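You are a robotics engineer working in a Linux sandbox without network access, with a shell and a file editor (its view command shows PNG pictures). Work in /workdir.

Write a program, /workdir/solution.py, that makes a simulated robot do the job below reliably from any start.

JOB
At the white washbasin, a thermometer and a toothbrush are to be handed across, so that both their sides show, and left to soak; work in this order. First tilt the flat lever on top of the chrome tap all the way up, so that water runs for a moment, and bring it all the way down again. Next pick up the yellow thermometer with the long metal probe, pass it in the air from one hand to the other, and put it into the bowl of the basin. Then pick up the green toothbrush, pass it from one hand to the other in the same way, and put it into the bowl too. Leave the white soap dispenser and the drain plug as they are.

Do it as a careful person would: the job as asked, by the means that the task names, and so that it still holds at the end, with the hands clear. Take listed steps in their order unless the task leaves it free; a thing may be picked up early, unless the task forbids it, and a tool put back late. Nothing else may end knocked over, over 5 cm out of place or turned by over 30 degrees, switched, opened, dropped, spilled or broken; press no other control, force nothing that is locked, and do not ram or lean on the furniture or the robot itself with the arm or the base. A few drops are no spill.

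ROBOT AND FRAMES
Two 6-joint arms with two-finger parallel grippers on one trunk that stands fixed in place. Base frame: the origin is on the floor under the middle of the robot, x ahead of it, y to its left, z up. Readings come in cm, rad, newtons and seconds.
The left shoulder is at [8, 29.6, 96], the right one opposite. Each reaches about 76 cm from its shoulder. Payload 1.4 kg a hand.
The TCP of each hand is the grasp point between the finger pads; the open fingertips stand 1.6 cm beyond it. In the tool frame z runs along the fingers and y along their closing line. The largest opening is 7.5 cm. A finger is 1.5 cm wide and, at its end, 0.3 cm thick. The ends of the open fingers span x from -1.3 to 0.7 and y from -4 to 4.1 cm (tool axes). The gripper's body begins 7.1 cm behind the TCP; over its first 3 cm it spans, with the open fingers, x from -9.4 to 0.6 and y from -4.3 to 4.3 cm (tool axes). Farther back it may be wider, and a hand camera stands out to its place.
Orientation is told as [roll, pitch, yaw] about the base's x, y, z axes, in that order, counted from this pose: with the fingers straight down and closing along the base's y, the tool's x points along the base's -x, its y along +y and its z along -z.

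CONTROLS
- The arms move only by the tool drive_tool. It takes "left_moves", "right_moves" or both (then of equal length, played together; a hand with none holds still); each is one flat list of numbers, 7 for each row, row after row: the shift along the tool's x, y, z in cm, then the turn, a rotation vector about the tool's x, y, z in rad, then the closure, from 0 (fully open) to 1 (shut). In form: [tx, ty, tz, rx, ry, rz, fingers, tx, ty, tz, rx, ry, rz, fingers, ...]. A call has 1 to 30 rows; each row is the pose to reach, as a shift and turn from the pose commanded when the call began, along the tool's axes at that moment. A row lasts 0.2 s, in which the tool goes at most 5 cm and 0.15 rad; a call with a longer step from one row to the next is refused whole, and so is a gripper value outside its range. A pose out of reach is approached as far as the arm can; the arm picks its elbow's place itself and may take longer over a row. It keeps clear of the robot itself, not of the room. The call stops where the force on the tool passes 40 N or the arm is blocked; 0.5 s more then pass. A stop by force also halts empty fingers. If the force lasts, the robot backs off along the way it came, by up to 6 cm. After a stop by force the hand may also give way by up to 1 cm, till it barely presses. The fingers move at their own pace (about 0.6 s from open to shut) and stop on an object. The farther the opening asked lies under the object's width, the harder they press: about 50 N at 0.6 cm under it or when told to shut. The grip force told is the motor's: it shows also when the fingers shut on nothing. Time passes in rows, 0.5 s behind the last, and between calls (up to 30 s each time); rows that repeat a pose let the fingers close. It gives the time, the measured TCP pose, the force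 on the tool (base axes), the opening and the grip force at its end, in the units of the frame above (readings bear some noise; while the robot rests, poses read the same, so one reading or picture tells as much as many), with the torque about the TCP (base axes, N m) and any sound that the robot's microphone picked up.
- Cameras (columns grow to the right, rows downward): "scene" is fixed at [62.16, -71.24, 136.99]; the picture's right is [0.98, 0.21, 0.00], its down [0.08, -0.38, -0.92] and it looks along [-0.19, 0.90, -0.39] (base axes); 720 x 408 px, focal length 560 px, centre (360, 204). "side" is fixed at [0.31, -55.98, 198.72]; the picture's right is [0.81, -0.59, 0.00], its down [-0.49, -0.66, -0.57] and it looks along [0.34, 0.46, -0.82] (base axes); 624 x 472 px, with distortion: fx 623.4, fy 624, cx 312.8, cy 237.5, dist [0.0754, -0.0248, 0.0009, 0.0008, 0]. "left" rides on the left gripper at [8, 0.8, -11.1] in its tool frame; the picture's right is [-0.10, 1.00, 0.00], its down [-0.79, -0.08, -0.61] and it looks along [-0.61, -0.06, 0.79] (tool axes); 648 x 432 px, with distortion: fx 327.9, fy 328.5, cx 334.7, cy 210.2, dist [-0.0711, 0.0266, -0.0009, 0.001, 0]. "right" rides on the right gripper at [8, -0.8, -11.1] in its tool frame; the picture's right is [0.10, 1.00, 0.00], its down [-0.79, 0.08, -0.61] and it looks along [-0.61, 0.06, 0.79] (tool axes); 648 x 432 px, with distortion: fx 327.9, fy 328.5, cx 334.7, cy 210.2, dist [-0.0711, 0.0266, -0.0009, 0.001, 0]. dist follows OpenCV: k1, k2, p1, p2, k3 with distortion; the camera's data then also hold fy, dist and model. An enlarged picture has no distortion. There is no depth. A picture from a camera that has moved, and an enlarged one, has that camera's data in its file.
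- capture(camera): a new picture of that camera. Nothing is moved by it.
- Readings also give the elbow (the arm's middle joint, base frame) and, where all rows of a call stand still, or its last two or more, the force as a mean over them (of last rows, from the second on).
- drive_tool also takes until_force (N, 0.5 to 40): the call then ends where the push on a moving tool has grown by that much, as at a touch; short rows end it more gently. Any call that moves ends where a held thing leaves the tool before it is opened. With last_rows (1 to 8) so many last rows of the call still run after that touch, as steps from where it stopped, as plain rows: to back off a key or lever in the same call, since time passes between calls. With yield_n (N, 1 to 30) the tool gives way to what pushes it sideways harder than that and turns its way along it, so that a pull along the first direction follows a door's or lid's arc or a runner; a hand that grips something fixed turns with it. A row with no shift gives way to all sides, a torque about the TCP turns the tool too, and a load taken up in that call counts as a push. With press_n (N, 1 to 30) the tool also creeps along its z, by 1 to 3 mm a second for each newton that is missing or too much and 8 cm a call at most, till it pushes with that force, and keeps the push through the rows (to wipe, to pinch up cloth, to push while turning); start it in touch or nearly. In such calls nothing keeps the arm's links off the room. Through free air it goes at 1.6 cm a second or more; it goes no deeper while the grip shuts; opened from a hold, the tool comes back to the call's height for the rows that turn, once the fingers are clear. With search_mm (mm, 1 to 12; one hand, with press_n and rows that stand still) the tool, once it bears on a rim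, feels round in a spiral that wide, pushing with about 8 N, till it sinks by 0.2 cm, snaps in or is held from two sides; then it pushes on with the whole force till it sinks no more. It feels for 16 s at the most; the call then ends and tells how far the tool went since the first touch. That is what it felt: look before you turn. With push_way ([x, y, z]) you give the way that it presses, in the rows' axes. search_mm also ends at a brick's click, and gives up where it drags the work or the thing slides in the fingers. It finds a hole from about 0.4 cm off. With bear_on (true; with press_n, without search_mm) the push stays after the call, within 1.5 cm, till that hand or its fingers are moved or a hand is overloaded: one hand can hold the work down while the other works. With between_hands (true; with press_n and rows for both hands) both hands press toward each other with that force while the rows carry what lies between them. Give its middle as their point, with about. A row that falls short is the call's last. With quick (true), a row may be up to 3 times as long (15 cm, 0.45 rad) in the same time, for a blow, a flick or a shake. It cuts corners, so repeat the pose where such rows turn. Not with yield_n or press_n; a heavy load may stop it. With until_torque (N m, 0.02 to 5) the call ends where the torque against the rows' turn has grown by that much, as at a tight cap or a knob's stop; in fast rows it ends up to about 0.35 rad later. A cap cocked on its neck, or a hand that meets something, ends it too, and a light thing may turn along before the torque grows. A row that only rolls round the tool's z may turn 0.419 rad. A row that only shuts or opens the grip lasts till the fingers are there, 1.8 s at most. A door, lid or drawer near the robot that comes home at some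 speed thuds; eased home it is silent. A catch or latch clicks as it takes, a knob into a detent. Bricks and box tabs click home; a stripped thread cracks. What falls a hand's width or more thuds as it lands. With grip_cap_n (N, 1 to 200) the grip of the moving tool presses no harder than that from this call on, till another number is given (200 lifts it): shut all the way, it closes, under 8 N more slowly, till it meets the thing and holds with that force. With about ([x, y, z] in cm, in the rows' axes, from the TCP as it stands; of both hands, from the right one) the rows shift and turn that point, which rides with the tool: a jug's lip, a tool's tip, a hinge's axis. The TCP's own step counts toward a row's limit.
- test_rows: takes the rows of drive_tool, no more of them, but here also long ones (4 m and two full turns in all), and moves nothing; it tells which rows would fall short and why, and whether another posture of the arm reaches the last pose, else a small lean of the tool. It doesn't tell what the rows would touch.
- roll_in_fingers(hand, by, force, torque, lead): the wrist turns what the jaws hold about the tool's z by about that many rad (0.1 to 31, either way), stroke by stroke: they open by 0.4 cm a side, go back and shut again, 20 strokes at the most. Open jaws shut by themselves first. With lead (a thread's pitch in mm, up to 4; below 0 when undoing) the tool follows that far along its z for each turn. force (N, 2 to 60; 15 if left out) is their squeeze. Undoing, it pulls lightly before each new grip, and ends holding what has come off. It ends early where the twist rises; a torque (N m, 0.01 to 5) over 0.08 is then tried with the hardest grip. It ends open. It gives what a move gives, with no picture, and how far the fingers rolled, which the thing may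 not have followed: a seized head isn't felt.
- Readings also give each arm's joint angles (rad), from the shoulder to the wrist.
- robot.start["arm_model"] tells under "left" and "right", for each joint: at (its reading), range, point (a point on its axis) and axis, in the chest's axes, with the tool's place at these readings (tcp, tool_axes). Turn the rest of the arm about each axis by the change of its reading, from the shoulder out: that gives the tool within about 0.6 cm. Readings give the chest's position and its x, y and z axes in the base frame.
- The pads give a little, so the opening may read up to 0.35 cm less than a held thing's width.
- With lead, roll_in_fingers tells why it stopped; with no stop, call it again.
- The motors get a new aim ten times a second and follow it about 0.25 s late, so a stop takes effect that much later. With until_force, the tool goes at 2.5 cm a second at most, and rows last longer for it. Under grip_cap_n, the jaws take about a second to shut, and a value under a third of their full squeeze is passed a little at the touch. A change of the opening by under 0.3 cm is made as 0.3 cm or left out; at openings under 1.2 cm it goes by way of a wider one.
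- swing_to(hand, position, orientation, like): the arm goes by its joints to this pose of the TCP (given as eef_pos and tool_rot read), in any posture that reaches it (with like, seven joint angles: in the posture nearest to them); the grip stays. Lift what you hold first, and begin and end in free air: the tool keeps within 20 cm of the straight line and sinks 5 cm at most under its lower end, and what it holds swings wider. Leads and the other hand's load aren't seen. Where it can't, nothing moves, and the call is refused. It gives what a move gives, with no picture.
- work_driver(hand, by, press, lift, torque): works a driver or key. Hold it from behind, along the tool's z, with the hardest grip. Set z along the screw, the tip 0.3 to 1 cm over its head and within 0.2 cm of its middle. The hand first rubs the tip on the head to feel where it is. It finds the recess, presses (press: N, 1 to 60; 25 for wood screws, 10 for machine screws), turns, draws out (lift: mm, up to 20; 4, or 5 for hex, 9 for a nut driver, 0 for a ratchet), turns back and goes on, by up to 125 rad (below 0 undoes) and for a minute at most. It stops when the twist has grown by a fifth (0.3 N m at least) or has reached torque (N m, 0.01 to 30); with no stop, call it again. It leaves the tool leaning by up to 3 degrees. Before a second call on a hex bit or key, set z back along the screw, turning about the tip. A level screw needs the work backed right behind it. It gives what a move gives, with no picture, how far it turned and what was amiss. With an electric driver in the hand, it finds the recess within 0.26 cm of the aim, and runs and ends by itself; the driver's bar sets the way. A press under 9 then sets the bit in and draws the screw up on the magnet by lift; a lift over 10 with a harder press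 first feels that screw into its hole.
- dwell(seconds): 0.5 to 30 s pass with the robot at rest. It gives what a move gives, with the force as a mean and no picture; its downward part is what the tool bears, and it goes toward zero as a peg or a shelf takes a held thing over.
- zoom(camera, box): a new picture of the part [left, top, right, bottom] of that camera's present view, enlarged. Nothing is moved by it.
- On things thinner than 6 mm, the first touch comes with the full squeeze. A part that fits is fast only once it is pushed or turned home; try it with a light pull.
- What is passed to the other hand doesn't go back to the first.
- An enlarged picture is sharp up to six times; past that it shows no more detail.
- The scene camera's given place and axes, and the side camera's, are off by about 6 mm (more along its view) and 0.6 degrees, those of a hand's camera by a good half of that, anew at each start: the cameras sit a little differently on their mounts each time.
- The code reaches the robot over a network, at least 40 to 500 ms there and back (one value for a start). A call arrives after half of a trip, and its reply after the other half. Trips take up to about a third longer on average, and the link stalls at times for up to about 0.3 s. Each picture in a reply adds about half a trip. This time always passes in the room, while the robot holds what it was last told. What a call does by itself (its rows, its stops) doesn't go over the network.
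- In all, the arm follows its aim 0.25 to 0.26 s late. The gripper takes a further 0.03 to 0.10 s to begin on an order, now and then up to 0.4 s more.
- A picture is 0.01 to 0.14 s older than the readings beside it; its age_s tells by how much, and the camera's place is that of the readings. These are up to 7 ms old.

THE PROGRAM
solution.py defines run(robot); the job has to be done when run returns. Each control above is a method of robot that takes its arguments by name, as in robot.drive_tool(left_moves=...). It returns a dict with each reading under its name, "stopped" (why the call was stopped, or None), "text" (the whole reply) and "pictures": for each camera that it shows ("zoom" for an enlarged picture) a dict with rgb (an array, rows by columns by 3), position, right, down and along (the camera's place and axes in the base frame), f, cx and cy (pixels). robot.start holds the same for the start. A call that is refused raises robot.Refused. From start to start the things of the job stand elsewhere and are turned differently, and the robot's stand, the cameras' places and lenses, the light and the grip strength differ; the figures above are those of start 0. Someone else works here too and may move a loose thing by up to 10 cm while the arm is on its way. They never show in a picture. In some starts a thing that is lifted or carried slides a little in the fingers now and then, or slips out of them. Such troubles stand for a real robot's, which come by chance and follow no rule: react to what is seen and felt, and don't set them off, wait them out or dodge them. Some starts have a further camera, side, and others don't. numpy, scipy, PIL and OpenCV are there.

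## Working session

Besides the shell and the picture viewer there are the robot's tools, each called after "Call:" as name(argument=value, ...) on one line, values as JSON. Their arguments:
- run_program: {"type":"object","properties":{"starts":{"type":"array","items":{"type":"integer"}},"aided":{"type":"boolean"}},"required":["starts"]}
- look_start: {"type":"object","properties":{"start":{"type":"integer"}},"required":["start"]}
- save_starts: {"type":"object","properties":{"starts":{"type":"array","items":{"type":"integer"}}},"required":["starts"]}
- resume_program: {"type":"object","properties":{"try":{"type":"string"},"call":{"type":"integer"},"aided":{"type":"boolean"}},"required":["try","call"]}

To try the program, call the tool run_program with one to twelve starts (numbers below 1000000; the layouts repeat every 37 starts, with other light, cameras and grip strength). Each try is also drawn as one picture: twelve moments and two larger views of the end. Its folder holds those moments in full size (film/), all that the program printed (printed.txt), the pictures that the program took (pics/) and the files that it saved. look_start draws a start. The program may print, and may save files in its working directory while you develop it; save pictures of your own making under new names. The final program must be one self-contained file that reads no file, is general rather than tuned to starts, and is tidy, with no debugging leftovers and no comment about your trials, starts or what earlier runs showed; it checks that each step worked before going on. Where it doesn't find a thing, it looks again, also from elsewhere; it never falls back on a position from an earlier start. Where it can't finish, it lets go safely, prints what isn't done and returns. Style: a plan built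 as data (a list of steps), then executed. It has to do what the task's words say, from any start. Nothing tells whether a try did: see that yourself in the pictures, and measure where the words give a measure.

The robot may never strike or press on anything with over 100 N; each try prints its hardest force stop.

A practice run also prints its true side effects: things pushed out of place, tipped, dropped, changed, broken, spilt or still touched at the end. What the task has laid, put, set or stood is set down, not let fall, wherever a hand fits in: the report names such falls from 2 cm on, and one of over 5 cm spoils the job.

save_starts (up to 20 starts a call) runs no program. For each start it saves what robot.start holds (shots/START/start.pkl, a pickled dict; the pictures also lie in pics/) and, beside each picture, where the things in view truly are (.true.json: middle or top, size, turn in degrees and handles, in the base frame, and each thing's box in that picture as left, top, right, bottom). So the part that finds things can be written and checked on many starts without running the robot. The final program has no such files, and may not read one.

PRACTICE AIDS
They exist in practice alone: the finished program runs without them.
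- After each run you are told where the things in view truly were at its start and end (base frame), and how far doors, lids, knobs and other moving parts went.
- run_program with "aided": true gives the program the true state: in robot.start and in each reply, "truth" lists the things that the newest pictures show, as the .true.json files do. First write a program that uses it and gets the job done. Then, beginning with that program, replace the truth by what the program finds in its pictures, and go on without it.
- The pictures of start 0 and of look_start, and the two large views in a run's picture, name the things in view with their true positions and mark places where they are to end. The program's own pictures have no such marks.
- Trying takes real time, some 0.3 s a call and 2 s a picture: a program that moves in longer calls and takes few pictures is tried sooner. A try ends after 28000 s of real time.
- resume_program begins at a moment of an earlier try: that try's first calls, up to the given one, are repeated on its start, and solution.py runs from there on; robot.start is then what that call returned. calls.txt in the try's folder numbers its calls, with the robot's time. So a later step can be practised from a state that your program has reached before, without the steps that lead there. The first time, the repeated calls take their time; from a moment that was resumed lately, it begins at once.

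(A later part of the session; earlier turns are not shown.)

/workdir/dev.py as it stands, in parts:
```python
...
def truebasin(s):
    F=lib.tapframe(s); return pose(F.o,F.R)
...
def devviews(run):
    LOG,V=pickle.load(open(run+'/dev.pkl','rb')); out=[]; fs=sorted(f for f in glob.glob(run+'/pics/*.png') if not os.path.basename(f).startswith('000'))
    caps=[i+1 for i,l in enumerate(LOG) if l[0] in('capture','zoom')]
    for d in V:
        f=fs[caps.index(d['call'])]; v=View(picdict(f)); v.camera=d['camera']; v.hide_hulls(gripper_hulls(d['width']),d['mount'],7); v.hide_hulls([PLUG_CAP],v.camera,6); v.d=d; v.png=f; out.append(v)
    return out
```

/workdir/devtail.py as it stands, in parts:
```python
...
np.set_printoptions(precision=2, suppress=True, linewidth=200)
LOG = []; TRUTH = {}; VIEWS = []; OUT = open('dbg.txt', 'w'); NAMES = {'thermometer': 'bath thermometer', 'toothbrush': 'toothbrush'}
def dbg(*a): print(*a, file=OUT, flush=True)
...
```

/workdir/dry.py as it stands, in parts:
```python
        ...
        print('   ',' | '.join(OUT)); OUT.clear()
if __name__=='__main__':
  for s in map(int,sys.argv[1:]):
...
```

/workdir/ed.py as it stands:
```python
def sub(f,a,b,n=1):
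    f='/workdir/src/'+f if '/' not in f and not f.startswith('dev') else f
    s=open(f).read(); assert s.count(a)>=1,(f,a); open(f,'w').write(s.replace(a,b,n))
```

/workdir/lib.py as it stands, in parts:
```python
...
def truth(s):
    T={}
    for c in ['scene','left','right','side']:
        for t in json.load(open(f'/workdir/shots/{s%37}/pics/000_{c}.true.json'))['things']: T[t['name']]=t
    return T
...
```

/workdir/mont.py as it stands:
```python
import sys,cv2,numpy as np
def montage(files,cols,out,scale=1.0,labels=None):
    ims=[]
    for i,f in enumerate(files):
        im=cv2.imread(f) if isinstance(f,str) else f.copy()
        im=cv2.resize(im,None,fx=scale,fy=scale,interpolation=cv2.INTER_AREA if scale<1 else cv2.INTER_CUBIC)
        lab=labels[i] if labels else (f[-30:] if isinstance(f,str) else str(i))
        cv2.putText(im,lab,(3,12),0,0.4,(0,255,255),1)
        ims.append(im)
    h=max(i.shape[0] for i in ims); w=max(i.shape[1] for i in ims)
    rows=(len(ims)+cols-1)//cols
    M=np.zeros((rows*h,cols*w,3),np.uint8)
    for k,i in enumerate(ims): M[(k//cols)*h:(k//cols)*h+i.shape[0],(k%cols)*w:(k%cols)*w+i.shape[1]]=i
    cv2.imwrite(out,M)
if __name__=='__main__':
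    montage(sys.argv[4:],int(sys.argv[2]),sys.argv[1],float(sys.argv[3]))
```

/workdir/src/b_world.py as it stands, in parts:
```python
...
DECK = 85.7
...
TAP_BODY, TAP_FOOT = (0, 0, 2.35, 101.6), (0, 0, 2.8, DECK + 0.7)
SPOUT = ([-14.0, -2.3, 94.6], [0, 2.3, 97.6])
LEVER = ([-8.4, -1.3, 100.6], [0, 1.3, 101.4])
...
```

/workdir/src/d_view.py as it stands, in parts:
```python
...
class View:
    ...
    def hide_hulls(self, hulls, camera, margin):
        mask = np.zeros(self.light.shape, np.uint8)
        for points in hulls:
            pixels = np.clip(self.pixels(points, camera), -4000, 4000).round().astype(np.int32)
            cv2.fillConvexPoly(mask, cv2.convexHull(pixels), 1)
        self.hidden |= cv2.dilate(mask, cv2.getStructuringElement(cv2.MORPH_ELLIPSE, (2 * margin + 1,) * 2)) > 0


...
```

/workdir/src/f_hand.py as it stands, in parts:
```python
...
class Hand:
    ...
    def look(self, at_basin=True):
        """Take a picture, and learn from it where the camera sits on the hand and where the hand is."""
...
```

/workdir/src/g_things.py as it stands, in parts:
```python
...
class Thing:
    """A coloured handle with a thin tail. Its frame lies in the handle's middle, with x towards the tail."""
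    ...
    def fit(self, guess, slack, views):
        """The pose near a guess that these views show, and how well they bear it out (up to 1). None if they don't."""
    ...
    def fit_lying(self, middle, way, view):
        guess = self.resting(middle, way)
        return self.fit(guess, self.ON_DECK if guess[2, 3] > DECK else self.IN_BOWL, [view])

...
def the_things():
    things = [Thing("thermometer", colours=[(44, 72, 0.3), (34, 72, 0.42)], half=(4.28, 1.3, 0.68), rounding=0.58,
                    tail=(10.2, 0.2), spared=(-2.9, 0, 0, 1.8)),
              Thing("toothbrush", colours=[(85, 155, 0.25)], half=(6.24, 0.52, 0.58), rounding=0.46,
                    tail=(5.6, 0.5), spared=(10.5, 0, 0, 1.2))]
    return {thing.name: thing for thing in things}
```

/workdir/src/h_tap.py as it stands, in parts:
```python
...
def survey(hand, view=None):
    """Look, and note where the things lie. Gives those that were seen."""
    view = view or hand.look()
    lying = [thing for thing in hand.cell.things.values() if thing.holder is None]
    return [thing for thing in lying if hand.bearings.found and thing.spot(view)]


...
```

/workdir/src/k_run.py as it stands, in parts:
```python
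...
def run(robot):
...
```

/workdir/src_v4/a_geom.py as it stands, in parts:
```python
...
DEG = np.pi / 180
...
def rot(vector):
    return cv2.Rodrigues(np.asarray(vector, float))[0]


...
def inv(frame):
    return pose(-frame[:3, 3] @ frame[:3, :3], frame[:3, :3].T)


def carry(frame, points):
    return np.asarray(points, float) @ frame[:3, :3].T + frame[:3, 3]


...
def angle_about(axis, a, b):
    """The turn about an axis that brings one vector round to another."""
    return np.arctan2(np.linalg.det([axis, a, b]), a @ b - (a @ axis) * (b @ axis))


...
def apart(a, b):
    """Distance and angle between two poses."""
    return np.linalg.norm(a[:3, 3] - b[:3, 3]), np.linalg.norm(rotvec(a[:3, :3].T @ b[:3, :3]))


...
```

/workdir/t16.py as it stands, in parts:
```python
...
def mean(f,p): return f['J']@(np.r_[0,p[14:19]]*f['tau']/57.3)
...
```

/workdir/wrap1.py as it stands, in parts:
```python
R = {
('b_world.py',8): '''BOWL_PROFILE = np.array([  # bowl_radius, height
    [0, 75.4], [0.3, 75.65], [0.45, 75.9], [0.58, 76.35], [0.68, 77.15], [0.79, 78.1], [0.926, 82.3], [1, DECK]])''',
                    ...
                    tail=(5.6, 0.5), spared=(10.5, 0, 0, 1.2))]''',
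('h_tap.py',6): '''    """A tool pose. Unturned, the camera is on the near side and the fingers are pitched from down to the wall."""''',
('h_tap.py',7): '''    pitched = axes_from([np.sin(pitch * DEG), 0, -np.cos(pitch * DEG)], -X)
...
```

View /workdir/v/b.png

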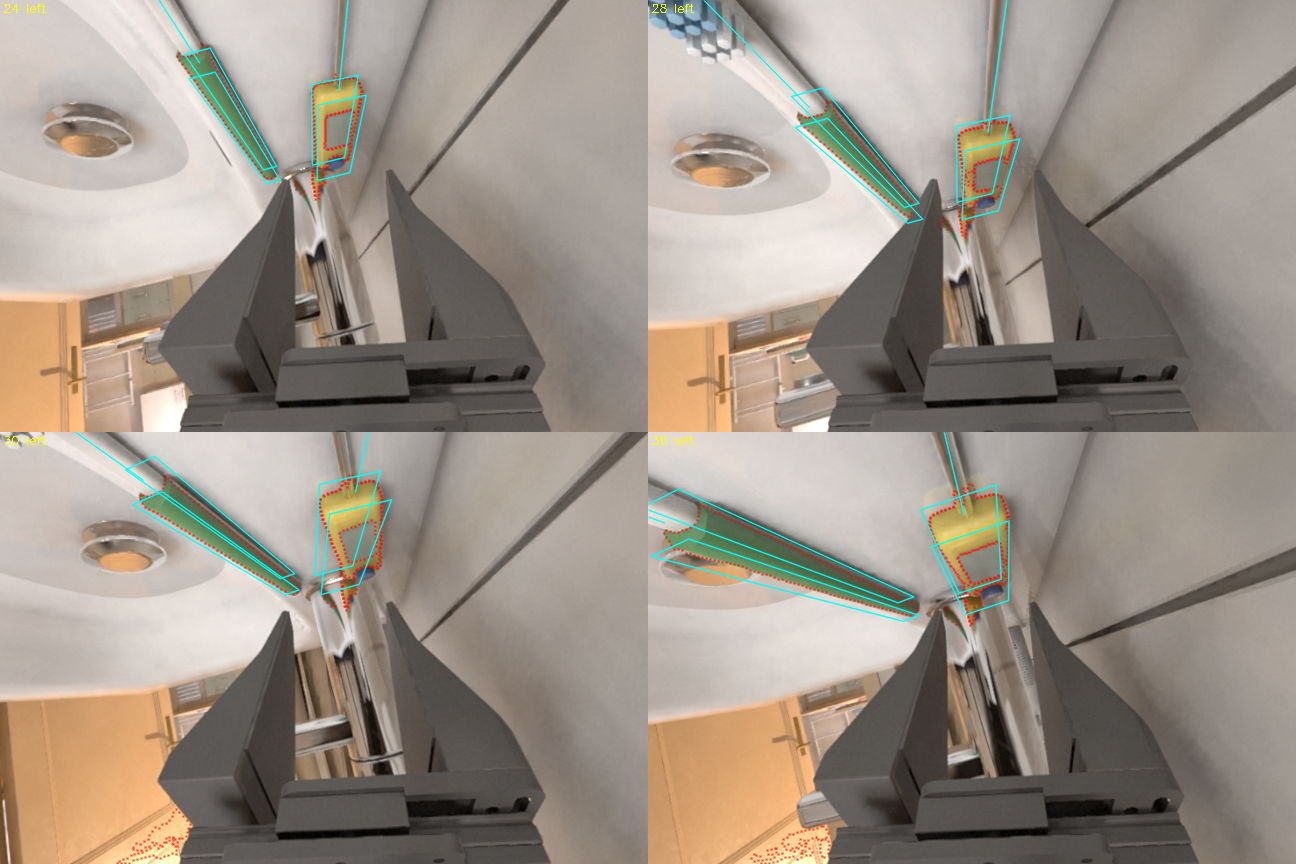

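View /workdir/v/a.png

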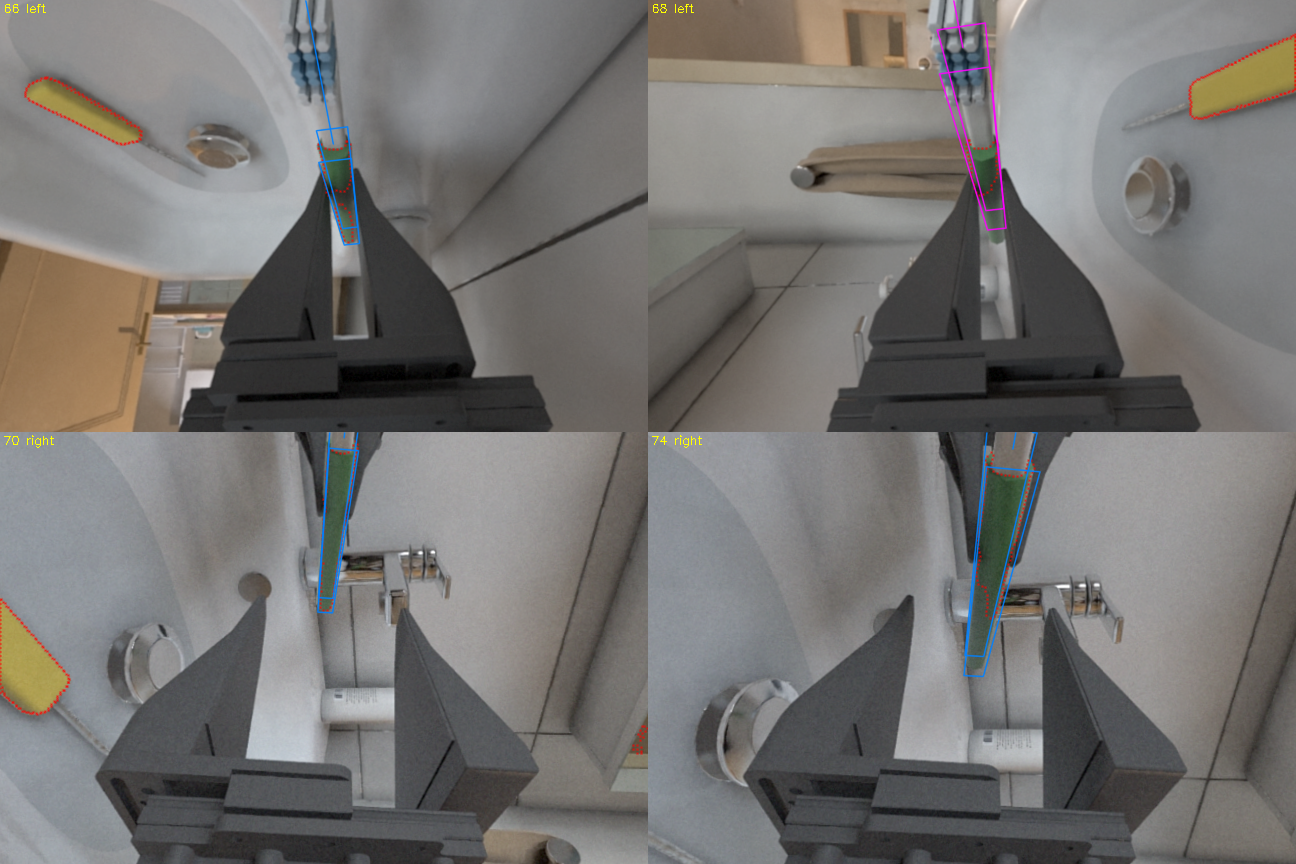

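```bash
cd /workdir && cat > t52.py <<'E'
from dev import *
import sys
from multiprocessing import Pool
TAP = np.array([rot(k*np.pi/8*Z)@X*2.35+z*Z for k in range(16) for z in (float(os.environ.get('Z0',86.4)),93)])
def one(run):
    out=[]; s=int(run.split('start')[1]); 
    if not os.path.exists(run+'/dev.pkl'): return out
    T0=lib.truth(s%37); B=inv(truebasin(s%37)); prev={}
    for v in devviews(run):
        for n,(p,h) in v.d['things'].items():
            pass
        if v.d['width']<3.1 or v.d['call']>45: continue
        for n,t in the_things().items():
            g=v.d['things'][n][0]
            if g is None or g[2,3]<DECK: continue
            key='bath thermometer' if n[1]=='h' else 'toothbrush'
            tt=v.d['truth'].get(key) or (T0[key] if s in (188,186,184,206) and v.d['call']<38 else None)
            if tt is None or tt['tilt']>10: continue
            c=carry(B,tt['centre']); a=B[:3,:3]@rot(tt['yaw']*DEG*Z)@X; mid=c-a*t.tail[0]/2
            if c[2]>86.9 or np.linalg.norm(mid[:2]-g[:2,3])>2: continue
            res=[]; hid=v.hidden.copy()
            for m in (0,1):
                v.hidden=hid.copy()
                if m: v.hide_hulls([TAP],v.camera,3)
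                f=t.fit_lying(g[:3,3],g[:3,0],v)
                if f is None or f[1]<0.6: res.append(None); continue
                d=f[0][:3,3]-mid; w=f[0][:3,0]*np.sign(f[0][:3,0]@a)
                res.append((d@a,d@np.cross(Z,a),angle_about(Z,a,w)/DEG))
            v.hidden=hid
            out.append((run,v.d['call'],v.d['hand'],n,np.hypot(*(mid-a*t.half[0])[:2]),*res))
    return out
if __name__=='__main__':
    R=sum(Pool(2).map(one,sys.argv[1:]),[]); pickle.dump(R,open('t52.pkl','wb'))
    for n in ('thermometer','toothbrush'):
      for near in (1,0):
        r=[x for x in R if x[3]==n and (x[4]<5)==near and x[2]=='left']
        for m in (5,6):
            e=np.array([x[m] for x in r if x[m] is not None]); print(n,'near' if near else 'far',m-5,len(r),'none',sum(x[m] is None for x in r),'rms',np.sqrt((e**2).mean(0)),'max',np.abs(e).max(0))
    for x in R:
        if (x[5] is None)!=(x[6] is None) or x[5] is not None and (np.abs(np.subtract(x[5],x[6]))>[.4,.25,3]).any(): print(x[0][5:],*x[1:4],round(x[4],1),x[5] and np.round(x[5],1),x[6] and np.round(x[6],1))
E
time python3 t52.py runs/018_start18[468] runs/018_start206 runs/017_* runs/014_* runs/012_* 2>&1 | tail -50
```

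```text
thermometer near 0 26 none 5 rms [0.46 0.22 3.46] max [ 0.98  0.82 13.93]
thermometer near 1 26 none 5 rms [0.32 0.1  0.58] max [0.77 0.19 1.51]
thermometer far 0 134 none 23 rms [0.42 0.14 0.53] max [3.68 0.59 2.62]
thermometer far 1 134 none 23 rms [0.42 0.14 0.53] max [3.68 0.59 2.62]
toothbrush near 0 23 none 4 rms [0.61 0.14 0.49] max [1.26 0.34 1.49]
toothbrush near 1 23 none 4 rms [0.62 0.14 0.5 ] max [1.47 0.34 1.49]
toothbrush far 0 130 none 5 rms [0.57 0.18 0.66] max [3.59 0.57 4.49]
toothbrush far 1 130 none 5 rms [0.57 0.18 0.66] max [3.59 0.57 4.49]
018_start188 24 left thermometer 3.1 [-0.5  0.1 -3.2] [-0.2 -0.   0.2]
018_start188 28 left thermometer 3.1 [ -0.1   0.8 -13.9] [-0.  -0.   1.4]
018_start188 30 left thermometer 3.1 [-0.5  0.2 -2.2] [-0.   0.1 -0.6]
012_start16 29 left thermometer 3.6 [-0.8  0.3 -4.5] [-0.4  0.1  0.1]
real	1m42.865s
user	3m11.478s
sys	0m2.519s
```

```bash
cd /workdir && sed -i 's/v.hide_hulls(\[TAP\],v.camera,3)/v.hide_hulls([TAP],v.camera,6)/' t52.py && python3 t52.py runs/018_start18[468] runs/018_start206 runs/017_* runs/012_start16 2>&1 | tail -20; cat > t53.py <<'E'
from dev import *
import sys
from multiprocessing import Pool
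TAP = np.array([rot(k*np.pi/8*Z)@X*2.35+z*Z for k in range(16) for z in (86.4,93)])
def one(run):
    out=[]
    for v in devviews(run):
        if not v.d.get('fit') or v.d['width']>3.1: continue
        n,g,f0=v.d['fit']; t=the_things()[n]; hid=v.hidden.copy(); res=[]
        v.hide_hulls([TAP],v.camera,6)
        if (v.hidden==hid).all(): continue
        for h in (hid,v.hidden):
            v.hidden=h; f=t.fit(g,Thing.IN_HAND,[v]); res.append(None if f is None or f[1]<.6 else f[0])
        out.append((run[5:],v.d['call'],n,res[0] is not None,res[1] is not None,None if res[0] is None or res[1] is None else np.round(apart(*res)*np.array([1,57]),1)))
    return out
if __name__=='__main__':
    R=sum(Pool(2).map(one,sys.argv[1:]),[]); print(len(R),sum(r[3] for r in R),sum(r[4] for r in R))
    for r in R:
        if r[3]!=r[4] or r[5] is not None and (r[5]>[.4,3]).any(): print(*r)
E
python3 t53.py runs/018_* runs/017_*
```

```text
thermometer near 0 22 none 4 rms [0.48 0.24 3.73] max [ 0.98  0.82 13.93]
thermometer near 1 22 none 5 rms [0.27 0.1  0.67] max [0.58 0.19 1.54]
thermometer far 0 56 none 10 rms [0.24 0.14 0.35] max [0.58 0.46 0.83]
thermometer far 1 56 none 10 rms [0.24 0.14 0.35] max [0.58 0.46 0.83]
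toothbrush near 0 15 none 0 rms [0.53 0.16 0.51] max [1.22 0.34 1.49]
toothbrush near 1 15 none 0 rms [0.53 0.16 0.5 ] max [1.27 0.34 1.49]
toothbrush far 0 61 none 3 rms [0.49 0.19 0.52] max [1.04 0.57 1.14]
toothbrush far 1 61 none 3 rms [0.49 0.19 0.52] max [1.04 0.57 1.14]
018_start186 19 left thermometer 4.2 [-0.8 -0.1  0.3] None
018_start188 20 left toothbrush 3.8 [-0.6 -0.2  0.3] [ 0.2 -0.2  0.3]
018_start188 24 left thermometer 3.1 [-0.5  0.1 -3.2] [-0.3 -0.   0.1]
018_start188 28 left thermometer 3.1 [ -0.1   0.8 -13.9] [-0.  -0.   1.5]
018_start188 30 left thermometer 3.1 [-0.5  0.2 -2.2] [ 0.1  0.1 -0.6]
012_start16 29 left thermometer 3.6 [-0.8  0.3 -4.5] [-0.4  0.1  0.2]
129 129 124
018_start186 47 thermometer True True [ 0.5 12.8]
018_start188 57 thermometer True True [0.2 8.4]
018_start192 81 toothbrush True True [0.2 5.7]
018_start196 46 thermometer True False None
018_start198 31 thermometer True True [ 0.1 12.1]
018_start204 81 toothbrush True False None
018_start206 30 thermometer True False None
017_start145 45 thermometer True False None
017_start171 48 thermometer True True [0.1 3.2]
017_start177 50 thermometer True False None
```

```bash
cd /workdir && python3 - <<'E'
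from ed import sub
sub('b_world.py','SPOUT = (','''TAP_MIRROR = np.array([rot(k * np.pi / 8 * Z) @ [TAP_BODY[2], 0, z] for k in range(16) for z in (TAP_FOOT[3], 93)])
SPOUT = (''')
sub('h_tap.py','''    """Look, and note where the things lie. Gives those that were seen."""
    view = view or hand.look()
''','''    """Look, and note where the things lie, leaving out their images in the chrome. Gives those that were seen."""
    view = view or hand.look()
    view.hide_hulls([TAP_MIRROR], view.camera, 3)
''')
E
./build.sh devtail.py x4.py; awk 'length($0)>120' src/*.py; grep -h "DROP" runs/013_*/dbg.txt | head -30 | cut -c1-150
```

```text
DROP PLAN {'name': 'toothbrush', 'giver': False, 'share': 0.6193562545344619, 'done': False}
DROP at [-19.85  -2.86  82.41] 90
DROP PLAN {'name': 'toothbrush', 'giver': True, 'share': 0.2567918808247485, 'done': False}
DROP at [-15.82   7.35  88.96] 83
DROP PLAN {'name': 'toothbrush', 'giver': False, 'share': 0.2685887896712606, 'done': False}
DROP at [-14.43  -3.96  88.97] 87
DROP PLAN {'name': 'thermometer', 'giver': False, 'share': 0.38924210054568087, 'done': False}
DROP at [-13.7   -6.71  85.31] 52
DROP PLAN {'name': 'thermometer', 'giver': True, 'share': 0.2980466922245158, 'done': False}
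DROP at [-9.67 18.72 90.06] 36
DROP PLAN {'name': 'toothbrush', 'giver': False, 'share': 0.8986492638472676, 'done': False}
DROP at [-27.64  -8.15  82.43] 88
DROP PLAN {'name': 'toothbrush', 'giver': False, 'share': 0.9814160188503902, 'done': False}
DROP at [-25.62  11.16  81.93] 93
DROP PLAN {'name': 'thermometer', 'giver': False, 'share': 0.6163213231740385, 'done': False}
DROP PLAN {'name': 'thermometer', 'giver': True, 'share': 0.2980466922245158, 'done': False}
DROP at [-14.76  18.27  99.11] 51
DROP PLAN {'name': 'thermometer', 'giver': True, 'share': 0.592558743708132, 'done': False}
DROP at [-17.4    4.18  88.98] 36
```

Call:
run_program(starts=[64,208,210,212,214,216,218,220], aided=true)

```text
start 64: the program ran to its end; ended at 288 s after 107 calls; force stops 0; side effects: thermometer was dropped, not set down; bath thermometer was let fall 6 cm into its place; picture: runs/019_start64/film.png
truly, at the start (base frame, cm): basin tap lever middle [68.9, -1.8, 100.6], turned to -0.0 degrees (shut 0.0, open 28.0); bath thermometer middle [59.6, 13.7, 86.3], turned -49.0 degrees; washbasin middle [58.8, -12.4, 79.8], turned 45.0 degrees; toothbrush middle [58.7, 5.3, 86.6], turned 143.0 degrees; bath thermometer button middle [54.4, 19.8, 87.2], slid to -0.0 (shut 0.0, open 0.3); toilet roll middle [42.4, 24.7, 67.7], turned 45.0 degrees; flush plate small button middle [35.3, 40.1, 103.8], slid to -0.0 (shut 0.0, open 0.3); washstand upper drawer middle [50.3, -20.8, 67.9], slid to 0.0 (shut 0.0, open 26.0); pop-up plug middle [59.0, -14.5, 77.7], slid to 0.0 (shut 0.0, open 1.4); flush plate large button middle [28.5, 47.0, 103.8], slid to -0.0 (shut 0.0, open 0.3); basin tap collar middle [70.1, -0.6, 98.9], turned to -0.0 degrees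 (shut -45.0, open 45.0)
truly, at the end (base frame, cm): basin tap lever middle [68.9, -1.8, 100.6], turned to 0.0 degrees (shut 0.0, open 28.0); bath thermometer middle [55.6, -20.8, 77.2], turned -57.0 degrees; washbasin middle [58.8, -12.4, 79.8], turned 45.0 degrees; toothbrush middle [48.9, -7.7, 77.4], turned -119.0 degrees; flush plate small button middle [35.3, 40.1, 103.8], slid to -0.0 (shut 0.0, open 0.3); toilet roll middle [42.4, 24.7, 67.7], turned 45.0 degrees; flush plate large button middle [28.5, 47.0, 103.8], slid to -0.0 (shut 0.0, open 0.3); bath thermometer button middle [52.0, -13.6, 77.0], slid to -0.0 (shut 0.0, open 0.3); pop-up plug middle [59.0, -14.5, 76.9], slid to 0.72 (shut 0.0, open 1.4); basin tap collar middle [70.1, -0.6, 98.9], turned to 0.3 degrees (shut -45.0, open 45.0); washstand upper drawer middle [50.3, -20.8, 67.9], slid to 0.0 (shut 0.0, open 26.0); white hand soap dispenser pump middle [90.7, -18.3, 102.7], slid to -0.0 (shut 0.0, open 1.4)
truly, parts that move: basin tap lever turns from 0 (shut) to 28 (open) degrees: -0 at the start, -0 to 28 on the way, 0 at the end; bath thermometer button slides from 0 (shut) to 3 (open) mm: -0 at the start, -0 to -0 on the way, -0 at the end; flush plate small button slides from 0 (shut) to 3 (open) mm: -0 at the start, -0 to -0 on the way, -0 at the end; washstand upper drawer slides from 0 (shut) to 260 (open) mm: 0 at the start, 0 to 0 on the way, 0 at the end; pop-up plug slides from 0 (shut) to 14 (open) mm: 0 at the start, 0 to 7.2 on the way, 7.2 at the end; flush plate large button slides from 0 (shut) to 3 (open) mm: -0 at the start, -0 to -0 on the way, -0 at the end; basin tap collar turns from -45 (shut) to 45 (open) degrees: -0 at the start, -0 to 0.3 on the way, 0.3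 at the end; white hand soap dispenser pump slides from 0 (shut) to 14 (open) mm: -0 at the start, -0 to -0 on the way, -0 at the end

start 208: the program ran to its end; ended at 328 s after 126 calls; force stops 0; side effects: none; picture: runs/019_start208/film.png
truly, at the start (base frame, cm): basin tap lever middle [65.4, 1.8, 100.6], turned to -0.0 degrees (shut 0.0, open 28.0); bath thermometer middle [56.0, 12.0, 86.4], turned -48.0 degrees; washbasin middle [55.2, -8.9, 79.8], turned 45.0 degrees; toothbrush middle [42.2, 16.1, 86.5], turned 50.0 degrees; bath thermometer button middle [50.7, 18.0, 87.3], slid to -0.0 (shut 0.0, open 0.3); toilet roll middle [38.9, 28.3, 67.7], turned 45.0 degrees; washstand upper drawer middle [46.8, -17.2, 67.9], slid to 0.0 (shut 0.0, open 26.0); flush plate small button middle [31.8, 43.7, 103.8], slid to -0.0 (shut 0.0, open 0.3); pop-up plug middle [55.5, -11.0, 77.7], slid to 0.0 (shut 0.0, open 1.4); flush plate large button middle [24.9, 50.5, 103.8], slid to -0.0 (shut 0.0, open 0.3); basin tap collar middle [66.6, 3.0, 98.9], turned to -0.0 degrees (shut -45.0, open 45.0)
truly, at the end (base frame, cm): basin tap lever middle [65.4, 1.8, 100.6], turned to -0.0 degrees (shut 0.0, open 28.0); bath thermometer middle [50.4, -13.6, 76.7], turned -44.0 degrees; washbasin middle [55.2, -8.9, 79.8], turned 45.0 degrees; toothbrush middle [50.2, -17.7, 76.7], turned -40.0 degrees; flush plate small button middle [31.8, 43.7, 103.8], slid to -0.0 (shut 0.0, open 0.3); toilet roll middle [38.9, 28.3, 67.7], turned 45.0 degrees; flush plate large button middle [24.9, 50.5, 103.8], slid to -0.0 (shut 0.0, open 0.3); bath thermometer button middle [44.5, -8.1, 76.2], slid to -0.0 (shut 0.0, open 0.3); pop-up plug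 middle [55.5, -11.0, 77.6], slid to 0.0 (shut 0.0, open 1.4); basin tap collar middle [66.6, 3.0, 98.9], turned to 0.2 degrees (shut -45.0, open 45.0); washstand upper drawer middle [46.8, -17.2, 67.9], slid to 0.0 (shut 0.0, open 26.0); white hand soap dispenser pump middle [80.9, -8.1, 102.7], slid to -0.0 (shut 0.0, open 1.4); hand soap dispenser middle [80.1, -7.7, 92.9], turned 45.0 degrees
truly, parts that move: basin tap lever turns from 0 (shut) to 28 (open) degrees: -0 at the start, -0 to 28 on the way, -0 at the end; bath thermometer button slides from 0 (shut) to 3 (open) mm: -0 at the start, -0 to -0 on the way, -0 at the end; washstand upper drawer slides from 0 (shut) to 260 (open) mm: 0 at the start, 0 to 0 on the way, 0 at the end; flush plate small button slides from 0 (shut) to 3 (open) mm: -0 at the start, -0 to -0 on the way, -0 at the end; pop-up plug slides from 0 (shut) to 14 (open) mm: 0 at the start, 0 to 0 on the way, 0 at the end; flush plate large button slides from 0 (shut) to 3 (open) mm: -0 at the start, -0 to -0 on the way, -0 at the end; basin tap collar turns from -45 (shut) to 45 (open) degrees: -0 at the start, -0 to 0.2 on the way, 0.2 at the end; white hand soap dispenser pump slides from 0 (shut) to 14 (open) mm: -0 at the start, -0 to -0 on the way, -0 at the end

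start 210: the program ran to its end; ended at 354 s after 138 calls; force stops 0; side effects: none; picture: runs/019_start210/film.png
truly, at the start (base frame, cm): basin tap lever middle [68.9, -1.8, 100.6], turned to -0.0 degrees (shut 0.0, open 28.0); bath thermometer middle [60.3, 9.3, 86.4], turned -36.0 degrees; washbasin middle [58.8, -12.4, 79.8], turned 45.0 degrees; toothbrush middle [56.3, 6.7, 86.6], turned 135.0 degrees; bath thermometer button middle [53.8, 14.1, 87.3], slid to -0.0 (shut 0.0, open 0.3); toilet roll middle [42.4, 24.7, 67.7], turned 45.0 degrees; flush plate small button middle [35.3, 40.1, 103.8], slid to -0.0 (shut 0.0, open 0.3); washstand upper drawer middle [50.3, -20.8, 67.9], slid to 0.0 (shut 0.0, open 26.0); pop-up plug middle [59.0, -14.5, 77.7], slid to 0.0 (shut 0.0, open 1.4); flush plate large button middle [28.5, 47.0, 103.8], slid to -0.0 (shut 0.0, open 0.3); basin tap collar middle [70.1, -0.6, 98.9], turned to -0.0 degrees (shut -45.0, open 45.0)
truly, at the end (base frame, cm): basin tap lever middle [68.9, -1.8, 100.6], turned to 0.0 degrees (shut 0.0, open 28.0); bath thermometer middle [52.4, -18.9, 76.8], turned -37.0 degrees; washbasin middle [58.8, -12.4, 79.8], turned 45.0 degrees; toothbrush middle [51.6, -20.9, 77.0], turned 145.0 degrees; flush plate small button middle [35.3, 40.1, 103.8], slid to -0.0 (shut 0.0, open 0.3); toilet roll middle [42.4, 24.7, 67.7], turned 45.0 degrees; bath thermometer button middle [45.8, -14.2, 76.4], slid to -0.0 (shut 0.0, open 0.3); flush plate large button middle [28.5, 47.0, 103.8], slid to -0.0 (shut 0.0, open 0.3); pop-up plug middle [59.0, -14.5, 77.4], slid to 0.25 (shut 0.0, open 1.4); basin tap collar middle [70.1, -0.6, 98.9], turned to 0.1 degrees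 (shut -45.0, open 45.0); washstand upper drawer middle [50.3, -20.8, 67.9], slid to 0.0 (shut 0.0, open 26.0); white hand soap dispenser pump middle [89.3, -16.7, 102.7], slid to -0.0 (shut 0.0, open 1.4)
truly, parts that move: basin tap lever turns from 0 (shut) to 28 (open) degrees: -0 at the start, -0 to 28 on the way, 0 at the end; bath thermometer button slides from 0 (shut) to 3 (open) mm: -0 at the start, -0 to -0 on the way, -0 at the end; flush plate small button slides from 0 (shut) to 3 (open) mm: -0 at the start, -0 to -0 on the way, -0 at the end; washstand upper drawer slides from 0 (shut) to 260 (open) mm: 0 at the start, 0 to 0 on the way, 0 at the end; pop-up plug slides from 0 (shut) to 14 (open) mm: 0 at the start, 0 to 2.5 on the way, 2.5 at the end; flush plate large button slides from 0 (shut) to 3 (open) mm: -0 at the start, -0 to -0 on the way, -0 at the end; basin tap collar turns from -45 (shut) to 45 (open) degrees: -0 at the start, -0 to 0.3 on the way, 0.1 at the end; white hand soap dispenser pump slides from 0 (shut) to 14 (open) mm: -0 at the start, -0 to -0 on the way, -0 at the end

start 212: the program ran to its end; ended at 276 s after 96 calls; force stops 0; side effects: thermometer was dropped, not set down; bath thermometer was let fall 8 cm into its place; picture: runs/019_start212/film.png
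truly, at the start (base frame, cm): basin tap lever middle [68.9, -1.8, 100.6], turned to -0.0 degrees (shut 0.0, open 28.0); bath thermometer middle [59.6, 13.7, 86.3], turned -49.0 degrees; washbasin middle [58.8, -12.4, 79.8], turned 45.0 degrees; toothbrush middle [58.7, 5.3, 86.6], turned 143.0 degrees; bath thermometer button middle [54.4, 19.8, 87.2], slid to -0.0 (shut 0.0, open 0.3); toilet roll middle [42.4, 24.7, 67.7], turned 45.0 degrees; flush plate small button middle [35.3, 40.1, 103.8], slid to -0.0 (shut 0.0, open 0.3); washstand upper drawer middle [50.3, -20.8, 67.9], slid to 0.0 (shut 0.0, open 26.0); pop-up plug middle [59.0, -14.5, 77.7], slid to 0.0 (shut 0.0, open 1.4); flush plate large button middle [28.5, 47.0, 103.8], slid to -0.0 (shut 0.0, open 0.3); basin tap collar middle [70.1, -0.6, 98.9], turned to -0.0 degrees (shut -45.0, open 45.0)
truly, at the end (base frame, cm): basin tap lever middle [68.9, -1.8, 100.6], turned to 0.0 degrees (shut 0.0, open 28.0); bath thermometer middle [57.5, -22.7, 77.3], turned -59.0 degrees; washbasin middle [58.8, -12.4, 79.8], turned 45.0 degrees; toothbrush middle [50.5, -14.8, 76.8], turned 124.0 degrees; flush plate small button middle [35.3, 40.1, 103.8], slid to -0.0 (shut 0.0, open 0.3); toilet roll middle [42.4, 24.7, 67.7], turned 45.0 degrees; flush plate large button middle [28.5, 47.0, 103.8], slid to -0.0 (shut 0.0, open 0.3); bath thermometer button middle [52.9, -16.1, 76.2], slid to -0.0 (shut 0.0, open 0.3); pop-up plug middle [59.0, -14.5, 76.9], slid to 0.76 (shut 0.0, open 1.4); basin tap collar middle [70.1, -0.6, 98.9], turned to 0.3 degrees (shut -45.0, open 45.0); washstand upper drawer middle [50.3, -20.8, 67.9], slid to 0.0 (shut 0.0, open 26.0); white hand soap dispenser pump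 middle [90.7, -18.3, 102.7], slid to -0.0 (shut 0.0, open 1.4)
truly, parts that move: basin tap lever turns from 0 (shut) to 28 (open) degrees: -0 at the start, -0 to 28 on the way, 0 at the end; bath thermometer button slides from 0 (shut) to 3 (open) mm: -0 at the start, -0 to -0 on the way, -0 at the end; flush plate small button slides from 0 (shut) to 3 (open) mm: -0 at the start, -0 to -0 on the way, -0 at the end; washstand upper drawer slides from 0 (shut) to 260 (open) mm: 0 at the start, 0 to 0 on the way, 0 at the end; pop-up plug slides from 0 (shut) to 14 (open) mm: 0 at the start, 0 to 7.6 on the way, 7.6 at the end; flush plate large button slides from 0 (shut) to 3 (open) mm: -0 at the start, -0 to -0 on the way, -0 at the end; basin tap collar turns from -45 (shut) to 45 (open) degrees: -0 at the start, -0 to 0.3 on the way, 0.3 at the end; white hand soap dispenser pump slides from 0 (shut) to 14 (open) mm: -0 at the start, -0 to -0 on the way, -0 at the end

start 214: the program ran to its end; ended at 296 s after 114 calls; force stops 0; side effects: none; picture: runs/019_start214/film.png
truly, at the start (base frame, cm): basin tap lever middle [65.4, 1.8, 100.6], turned to -0.0 degrees (shut 0.0, open 28.0); bath thermometer middle [55.2, 15.5, 86.3], turned 135.0 degrees; washbasin middle [55.2, -8.9, 79.8], turned 45.0 degrees; toothbrush middle [51.8, 11.1, 86.6], turned 135.0 degrees; toilet roll middle [38.9, 28.3, 67.7], turned 45.0 degrees; bath thermometer button middle [60.9, 9.8, 87.3], slid to -0.0 (shut 0.0, open 0.3); washstand upper drawer middle [46.8, -17.2, 67.9], slid to 0.0 (shut 0.0, open 26.0); pop-up plug middle [55.5, -11.0, 77.7], slid to 0.0 (shut 0.0, open 1.4); flush plate small button middle [31.8, 43.7, 103.8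], slid to -0.0 (shut 0.0, open 0.3); flush plate large button middle [24.9, 50.5, 103.8], slid to -0.0 (shut 0.0, open 0.3); basin tap collar middle [66.6, 3.0, 98.9], turned to -0.0 degrees (shut -45.0, open 45.0)
truly, at the end (base frame, cm): basin tap lever middle [65.4, 1.8, 100.6], turned to 0.0 degrees (shut 0.0, open 28.0); bath thermometer middle [48.9, -14.6, 76.8], turned 135.0 degrees; washbasin middle [55.2, -8.9, 79.8], turned 45.0 degrees; toothbrush middle [46.4, -3.4, 77.5], turned -150.0 degrees; flush plate small button middle [31.8, 43.7, 103.8], slid to -0.0 (shut 0.0, open 0.3); toilet roll middle [38.9, 28.3, 67.7], turned 45.0 degrees; flush plate large button middle [24.9, 50.5, 103.8], slid to -0.0 (shut 0.0, open 0.3); bath thermometer button middle [54.6, -20.3, 76.2], slid to -0.0 (shut 0.0, open 0.3); pop-up plug middle [55.5, -11.0, 77.6], slid to 0.0 (shut 0.0, open 1.4); basin tap collar middle [66.6, 3.0, 98.9], turned to 0.0 degrees (shut -45.0, open 45.0); washstand upper drawer middle [46.8, -17.2, 67.9], slid to 0.0 (shut 0.0, open 26.0); white hand soap dispenser pump middle [84.9, -12.1, 102.7], slid to -0.0 (shut 0.0, open 1.4); hand soap dispenser middle [84.1, -11.7, 92.9], turned 45.0 degrees
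truly, parts that move: basin tap lever turns from 0 (shut) to 28 (open) degrees: -0 at the start, -0 to 28 on the way, 0 at the end; bath thermometer button slides from 0 (shut) to 3 (open) mm: -0 at the start, -0 to -0 on the way, -0 at the end; washstand upper drawer slides from 0 (shut) to 260 (open) mm: 0 at the start, 0 to 0 on the way, 0 at the end; pop-up plug slides from 0 (shut) to 14 (open) mm: 0 at the start, 0 to 0 on the way, 0 at the end; flush plate small button slides from 0 (shut) to 3 (open) mm: -0 at the start, -0 to -0 on the way, -0 at the end; flush plate large button slides from 0 (shut) to 3 (open) mm: -0 at the start, -0 to -0 on the way, -0 at the end; basin tap collar turns from -45 (shut) to 45 (open) degrees: -0 at the start, -0 to -0 on the way, 0 at the end; white hand soap dispenser pump slides from 0 (shut) to 14 (open) mm: -0 at the start, -0 to -0 on the way, -0 at the end

start 216: the program ran to its end; ended at 380 s after 134 calls; force stops 0; side effects: bath thermometer was let fall 3 cm into its place; picture: runs/019_start216/film.png
truly, at the start (base frame, cm): basin tap lever middle [65.4, 1.8, 100.6], turned to -0.0 degrees (shut 0.0, open 28.0); bath thermometer middle [53.2, 16.5, 86.4], turned 141.0 degrees; washbasin middle [55.2, -8.9, 79.8], turned 45.0 degrees; toothbrush middle [52.1, 10.8, 86.6], turned 135.0 degrees; toilet roll middle [38.9, 28.3, 67.7], turned 45.0 degrees; bath thermometer button middle [59.5, 11.5, 87.3], slid to -0.0 (shut 0.0, open 0.3); washstand upper drawer middle [46.8, -17.2, 67.9], slid to 0.0 (shut 0.0, open 26.0); pop-up plug middle [55.5, -11.0, 77.7], slid to 0.0 (shut 0.0, open 1.4); flush plate small button middle [31.8, 43.7, 103.8], slid to -0.0 (shut 0.0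, open 0.3); flush plate large button middle [24.9, 50.5, 103.8], slid to -0.0 (shut 0.0, open 0.3); basin tap collar middle [66.6, 3.0, 98.9], turned to -0.0 degrees (shut -45.0, open 45.0)
truly, at the end (base frame, cm): basin tap lever middle [65.4, 1.8, 100.6], turned to 0.0 degrees (shut 0.0, open 28.0); bath thermometer middle [50.9, -14.2, 77.0], turned 154.0 degrees; washbasin middle [55.2, -8.9, 79.8], turned 45.0 degrees; toothbrush middle [47.5, -5.3, 77.6], turned -92.0 degrees; flush plate small button middle [31.8, 43.7, 103.8], slid to -0.0 (shut 0.0, open 0.3); toilet roll middle [38.9, 28.3, 67.7], turned 45.0 degrees; flush plate large button middle [24.9, 50.5, 103.8], slid to -0.0 (shut 0.0, open 0.3); pop-up plug middle [55.5, -11.0, 76.9], slid to 0.7 (shut 0.0, open 1.4); bath thermometer button middle [58.6, -16.8, 77.1], slid to -0.0 (shut 0.0, open 0.3); basin tap collar middle [66.6, 3.0, 98.9], turned to -0.4 degrees (shut -45.0, open 45.0); washstand upper drawer middle [46.8, -17.2, 67.9], slid to 0.0 (shut 0.0, open 26.0); white hand soap dispenser pump middle [85.2, -12.5, 102.7], slid to -0.0 (shut 0.0, open 1.4); hand soap dispenser middle [84.4, -12.0, 92.9], turned 45.0 degrees
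truly, parts that move: basin tap lever turns from 0 (shut) to 28 (open) degrees: -0 at the start, -0 to 28 on the way, 0 at the end; bath thermometer button slides from 0 (shut) to 3 (open) mm: -0 at the start, -0 to -0 on the way, -0 at the end; washstand upper drawer slides from 0 (shut) to 260 (open) mm: 0 at the start, 0 to 0 on the way, 0 at the end; pop-up plug slides from 0 (shut) to 14 (open) mm: 0 at the start, 0 to 7 on the way, 7 at the end; flush plate small button slides from 0 (shut) to 3 (open) mm: -0 at the start, -0 to -0 on the way, -0 at the end; flush plate large button slides from 0 (shut) to 3 (open) mm: -0 at the start, -0 to -0 on the way, -0 at the end; basin tap collar turns from -45 (shut) to 45 (open) degrees: -0 at the start, -0.4 to 0.2 on the way, -0.4 at the end; white hand soap dispenser pump slides from 0 (shut) to 14 (open) mm: -0 at the start, -0 to -0 on the way, -0 at the end

start 218: the program ran to its end; ended at 343 s after 119 calls; force stops 0; side effects: none; picture: runs/019_start218/film.png
truly, at the start (base frame, cm): basin tap lever middle [65.4, 1.8, 100.6], turned to -0.0 degrees (shut 0.0, open 28.0); bath thermometer middle [59.0, 13.1, 86.3], turned -54.0 degrees; washbasin middle [55.2, -8.9, 79.8], turned 45.0 degrees; toothbrush middle [52.2, 11.3, 86.6], turned -44.0 degrees; bath thermometer button middle [54.3, 19.7, 87.2], slid to -0.0 (shut 0.0, open 0.3); toilet roll middle [38.9, 28.3, 67.7], turned 45.0 degrees; washstand upper drawer middle [46.8, -17.2, 67.9], slid to 0.0 (shut 0.0, open 26.0); pop-up plug middle [55.5, -11.0, 77.7], slid to 0.0 (shut 0.0, open 1.4); flush plate small button middle [31.8, 43.7, 103.8], slid to -0.0 (shut 0.0, open 0.3); flush plate large button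 middle [24.9, 50.5, 103.8], slid to -0.0 (shut 0.0, open 0.3); basin tap collar middle [66.6, 3.0, 98.9], turned to -0.0 degrees (shut -45.0, open 45.0)
truly, at the end (base frame, cm): basin tap lever middle [65.4, 1.8, 100.6], turned to -0.0 degrees (shut 0.0, open 28.0); bath thermometer middle [50.3, -13.1, 76.7], turned -44.0 degrees; washbasin middle [55.2, -8.9, 79.8], turned 45.0 degrees; toothbrush middle [50.2, -15.5, 76.8], turned -41.0 degrees; flush plate small button middle [31.8, 43.7, 103.8], slid to -0.0 (shut 0.0, open 0.3); flush plate large button middle [24.9, 50.5, 103.8], slid to -0.0 (shut 0.0, open 0.3); pop-up plug middle [55.5, -11.0, 77.6], slid to 0.1 (shut 0.0, open 1.4); basin tap collar middle [66.6, 3.0, 98.9], turned to 0.1 degrees (shut -45.0, open 45.0); washstand upper drawer middle [46.8, -17.2, 67.9], slid to 0.0 (shut 0.0, open 26.0); white hand soap dispenser pump middle [87.3, -15.0, 102.7], slid to -0.0 (shut 0.0, open 1.4)
truly, parts that move: basin tap lever turns from 0 (shut) to 28 (open) degrees: -0 at the start, -0 to 28 on the way, -0 at the end; bath thermometer button slides from 0 (shut) to 3 (open) mm: -0 at the start, -0 to -0 on the way, -0 at the end; washstand upper drawer slides from 0 (shut) to 260 (open) mm: 0 at the start, 0 to 0 on the way, 0 at the end; pop-up plug slides from 0 (shut) to 14 (open) mm: 0 at the start, 0 to 1 on the way, 1 at the end; flush plate small button slides from 0 (shut) to 3 (open) mm: -0 at the start, -0 to -0 on the way, -0 at the end; flush plate large button slides from 0 (shut) to 3 (open) mm: -0 at the start, -0 to -0 on the way, -0 at the end; basin tap collar turns from -45 (shut) to 45 (open) degrees: -0 at the start, -0 to 0.1 on the way, 0.1 at the end; white hand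 soap dispenser pump slides from 0 (shut) to 14 (open) mm: -0 at the start, -0 to -0 on the way, -0 at the end

start 220: the program ran to its end; ended at 360 s after 121 calls; force stops 0; side effects: waste plug was changed; picture: runs/019_start220/film.png
truly, at the start (base frame, cm): basin tap lever middle [68.9, -1.8, 100.6], turned to -0.0 degrees (shut 0.0, open 28.0); bath thermometer middle [61.6, 12.1, 86.3], turned 119.0 degrees; washbasin middle [58.8, -12.4, 79.8], turned 45.0 degrees; toothbrush middle [54.4, 10.5, 86.6], turned 135.0 degrees; toilet roll middle [42.4, 24.7, 67.7], turned 45.0 degrees; flush plate small button middle [35.3, 40.1, 103.8], slid to -0.0 (shut 0.0, open 0.3); washstand upper drawer middle [50.3, -20.8, 67.9], slid to 0.0 (shut 0.0, open 26.0); pop-up plug middle [59.0, -14.5, 77.7], slid to 0.0 (shut 0.0, open 1.4); flush plate large button middle [28.5, 47.0, 103.8], slid to -0.0 (shut 0.0, open 0.3); bath thermometer button middle [65.6, 5.1, 87.3], slid to -0.0 (shut 0.0, open 0.3); basin tap collar middle [70.1, -0.6, 98.9], turned to -0.0 degrees (shut -45.0, open 45.0)
truly, at the end (base frame, cm): basin tap lever middle [69.0, -1.8, 100.6], turned to 0.0 degrees (shut 0.0, open 28.0); bath thermometer middle [51.7, -18.0, 76.8], turned 135.0 degrees; washbasin middle [58.8, -12.4, 79.8], turned 45.0 degrees; toothbrush middle [48.9, -6.8, 77.5], turned -150.0 degrees; flush plate small button middle [35.3, 40.1, 103.8], slid to -0.0 (shut 0.0, open 0.3); toilet roll middle [42.4, 24.7, 67.7], turned 45.0 degrees; flush plate large button middle [28.5, 47.0, 103.8], slid to -0.0 (shut 0.0, open 0.3); bath thermometer button middle [57.3, -23.7, 76.3], slid to -0.0 (shut 0.0, open 0.3); pop-up plug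 middle [59.0, -14.5, 76.5], slid to 1.16 (shut 0.0, open 1.4); basin tap collar middle [70.1, -0.6, 98.9], turned to 1.1 degrees (shut -45.0, open 45.0); washstand upper drawer middle [50.3, -20.8, 67.9], slid to 0.0 (shut 0.0, open 26.0); white hand soap dispenser pump middle [87.3, -13.0, 102.7], slid to -0.0 (shut 0.0, open 1.4); hand soap dispenser middle [86.6, -12.4, 92.9], turned 45.0 degrees
truly, parts that move: basin tap lever turns from 0 (shut) to 28 (open) degrees: -0 at the start, -0 to 28 on the way, 0 at the end; flush plate small button slides from 0 (shut) to 3 (open) mm: -0 at the start, -0 to -0 on the way, -0 at the end; washstand upper drawer slides from 0 (shut) to 260 (open) mm: 0 at the start, 0 to 0 on the way, 0 at the end; pop-up plug slides from 0 (shut) to 14 (open) mm: 0 at the start, 0 to 11.6 on the way, 11.6 at the end; flush plate large button slides from 0 (shut) to 3 (open) mm: -0 at the start, -0 to -0 on the way, -0 at the end; bath thermometer button slides from 0 (shut) to 3 (open) mm: -0 at the start, -0 to -0 on the way, -0 at the end; basin tap collar turns from -45 (shut) to 45 (open) degrees: -0 at the start, -0 to 1.1 on the way, 1.1 at the end; white hand soap dispenser pump slides from 0 (shut) to 14 (open) mm: -0 at the start, -0 to -0 on the way, -0 at the end
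```

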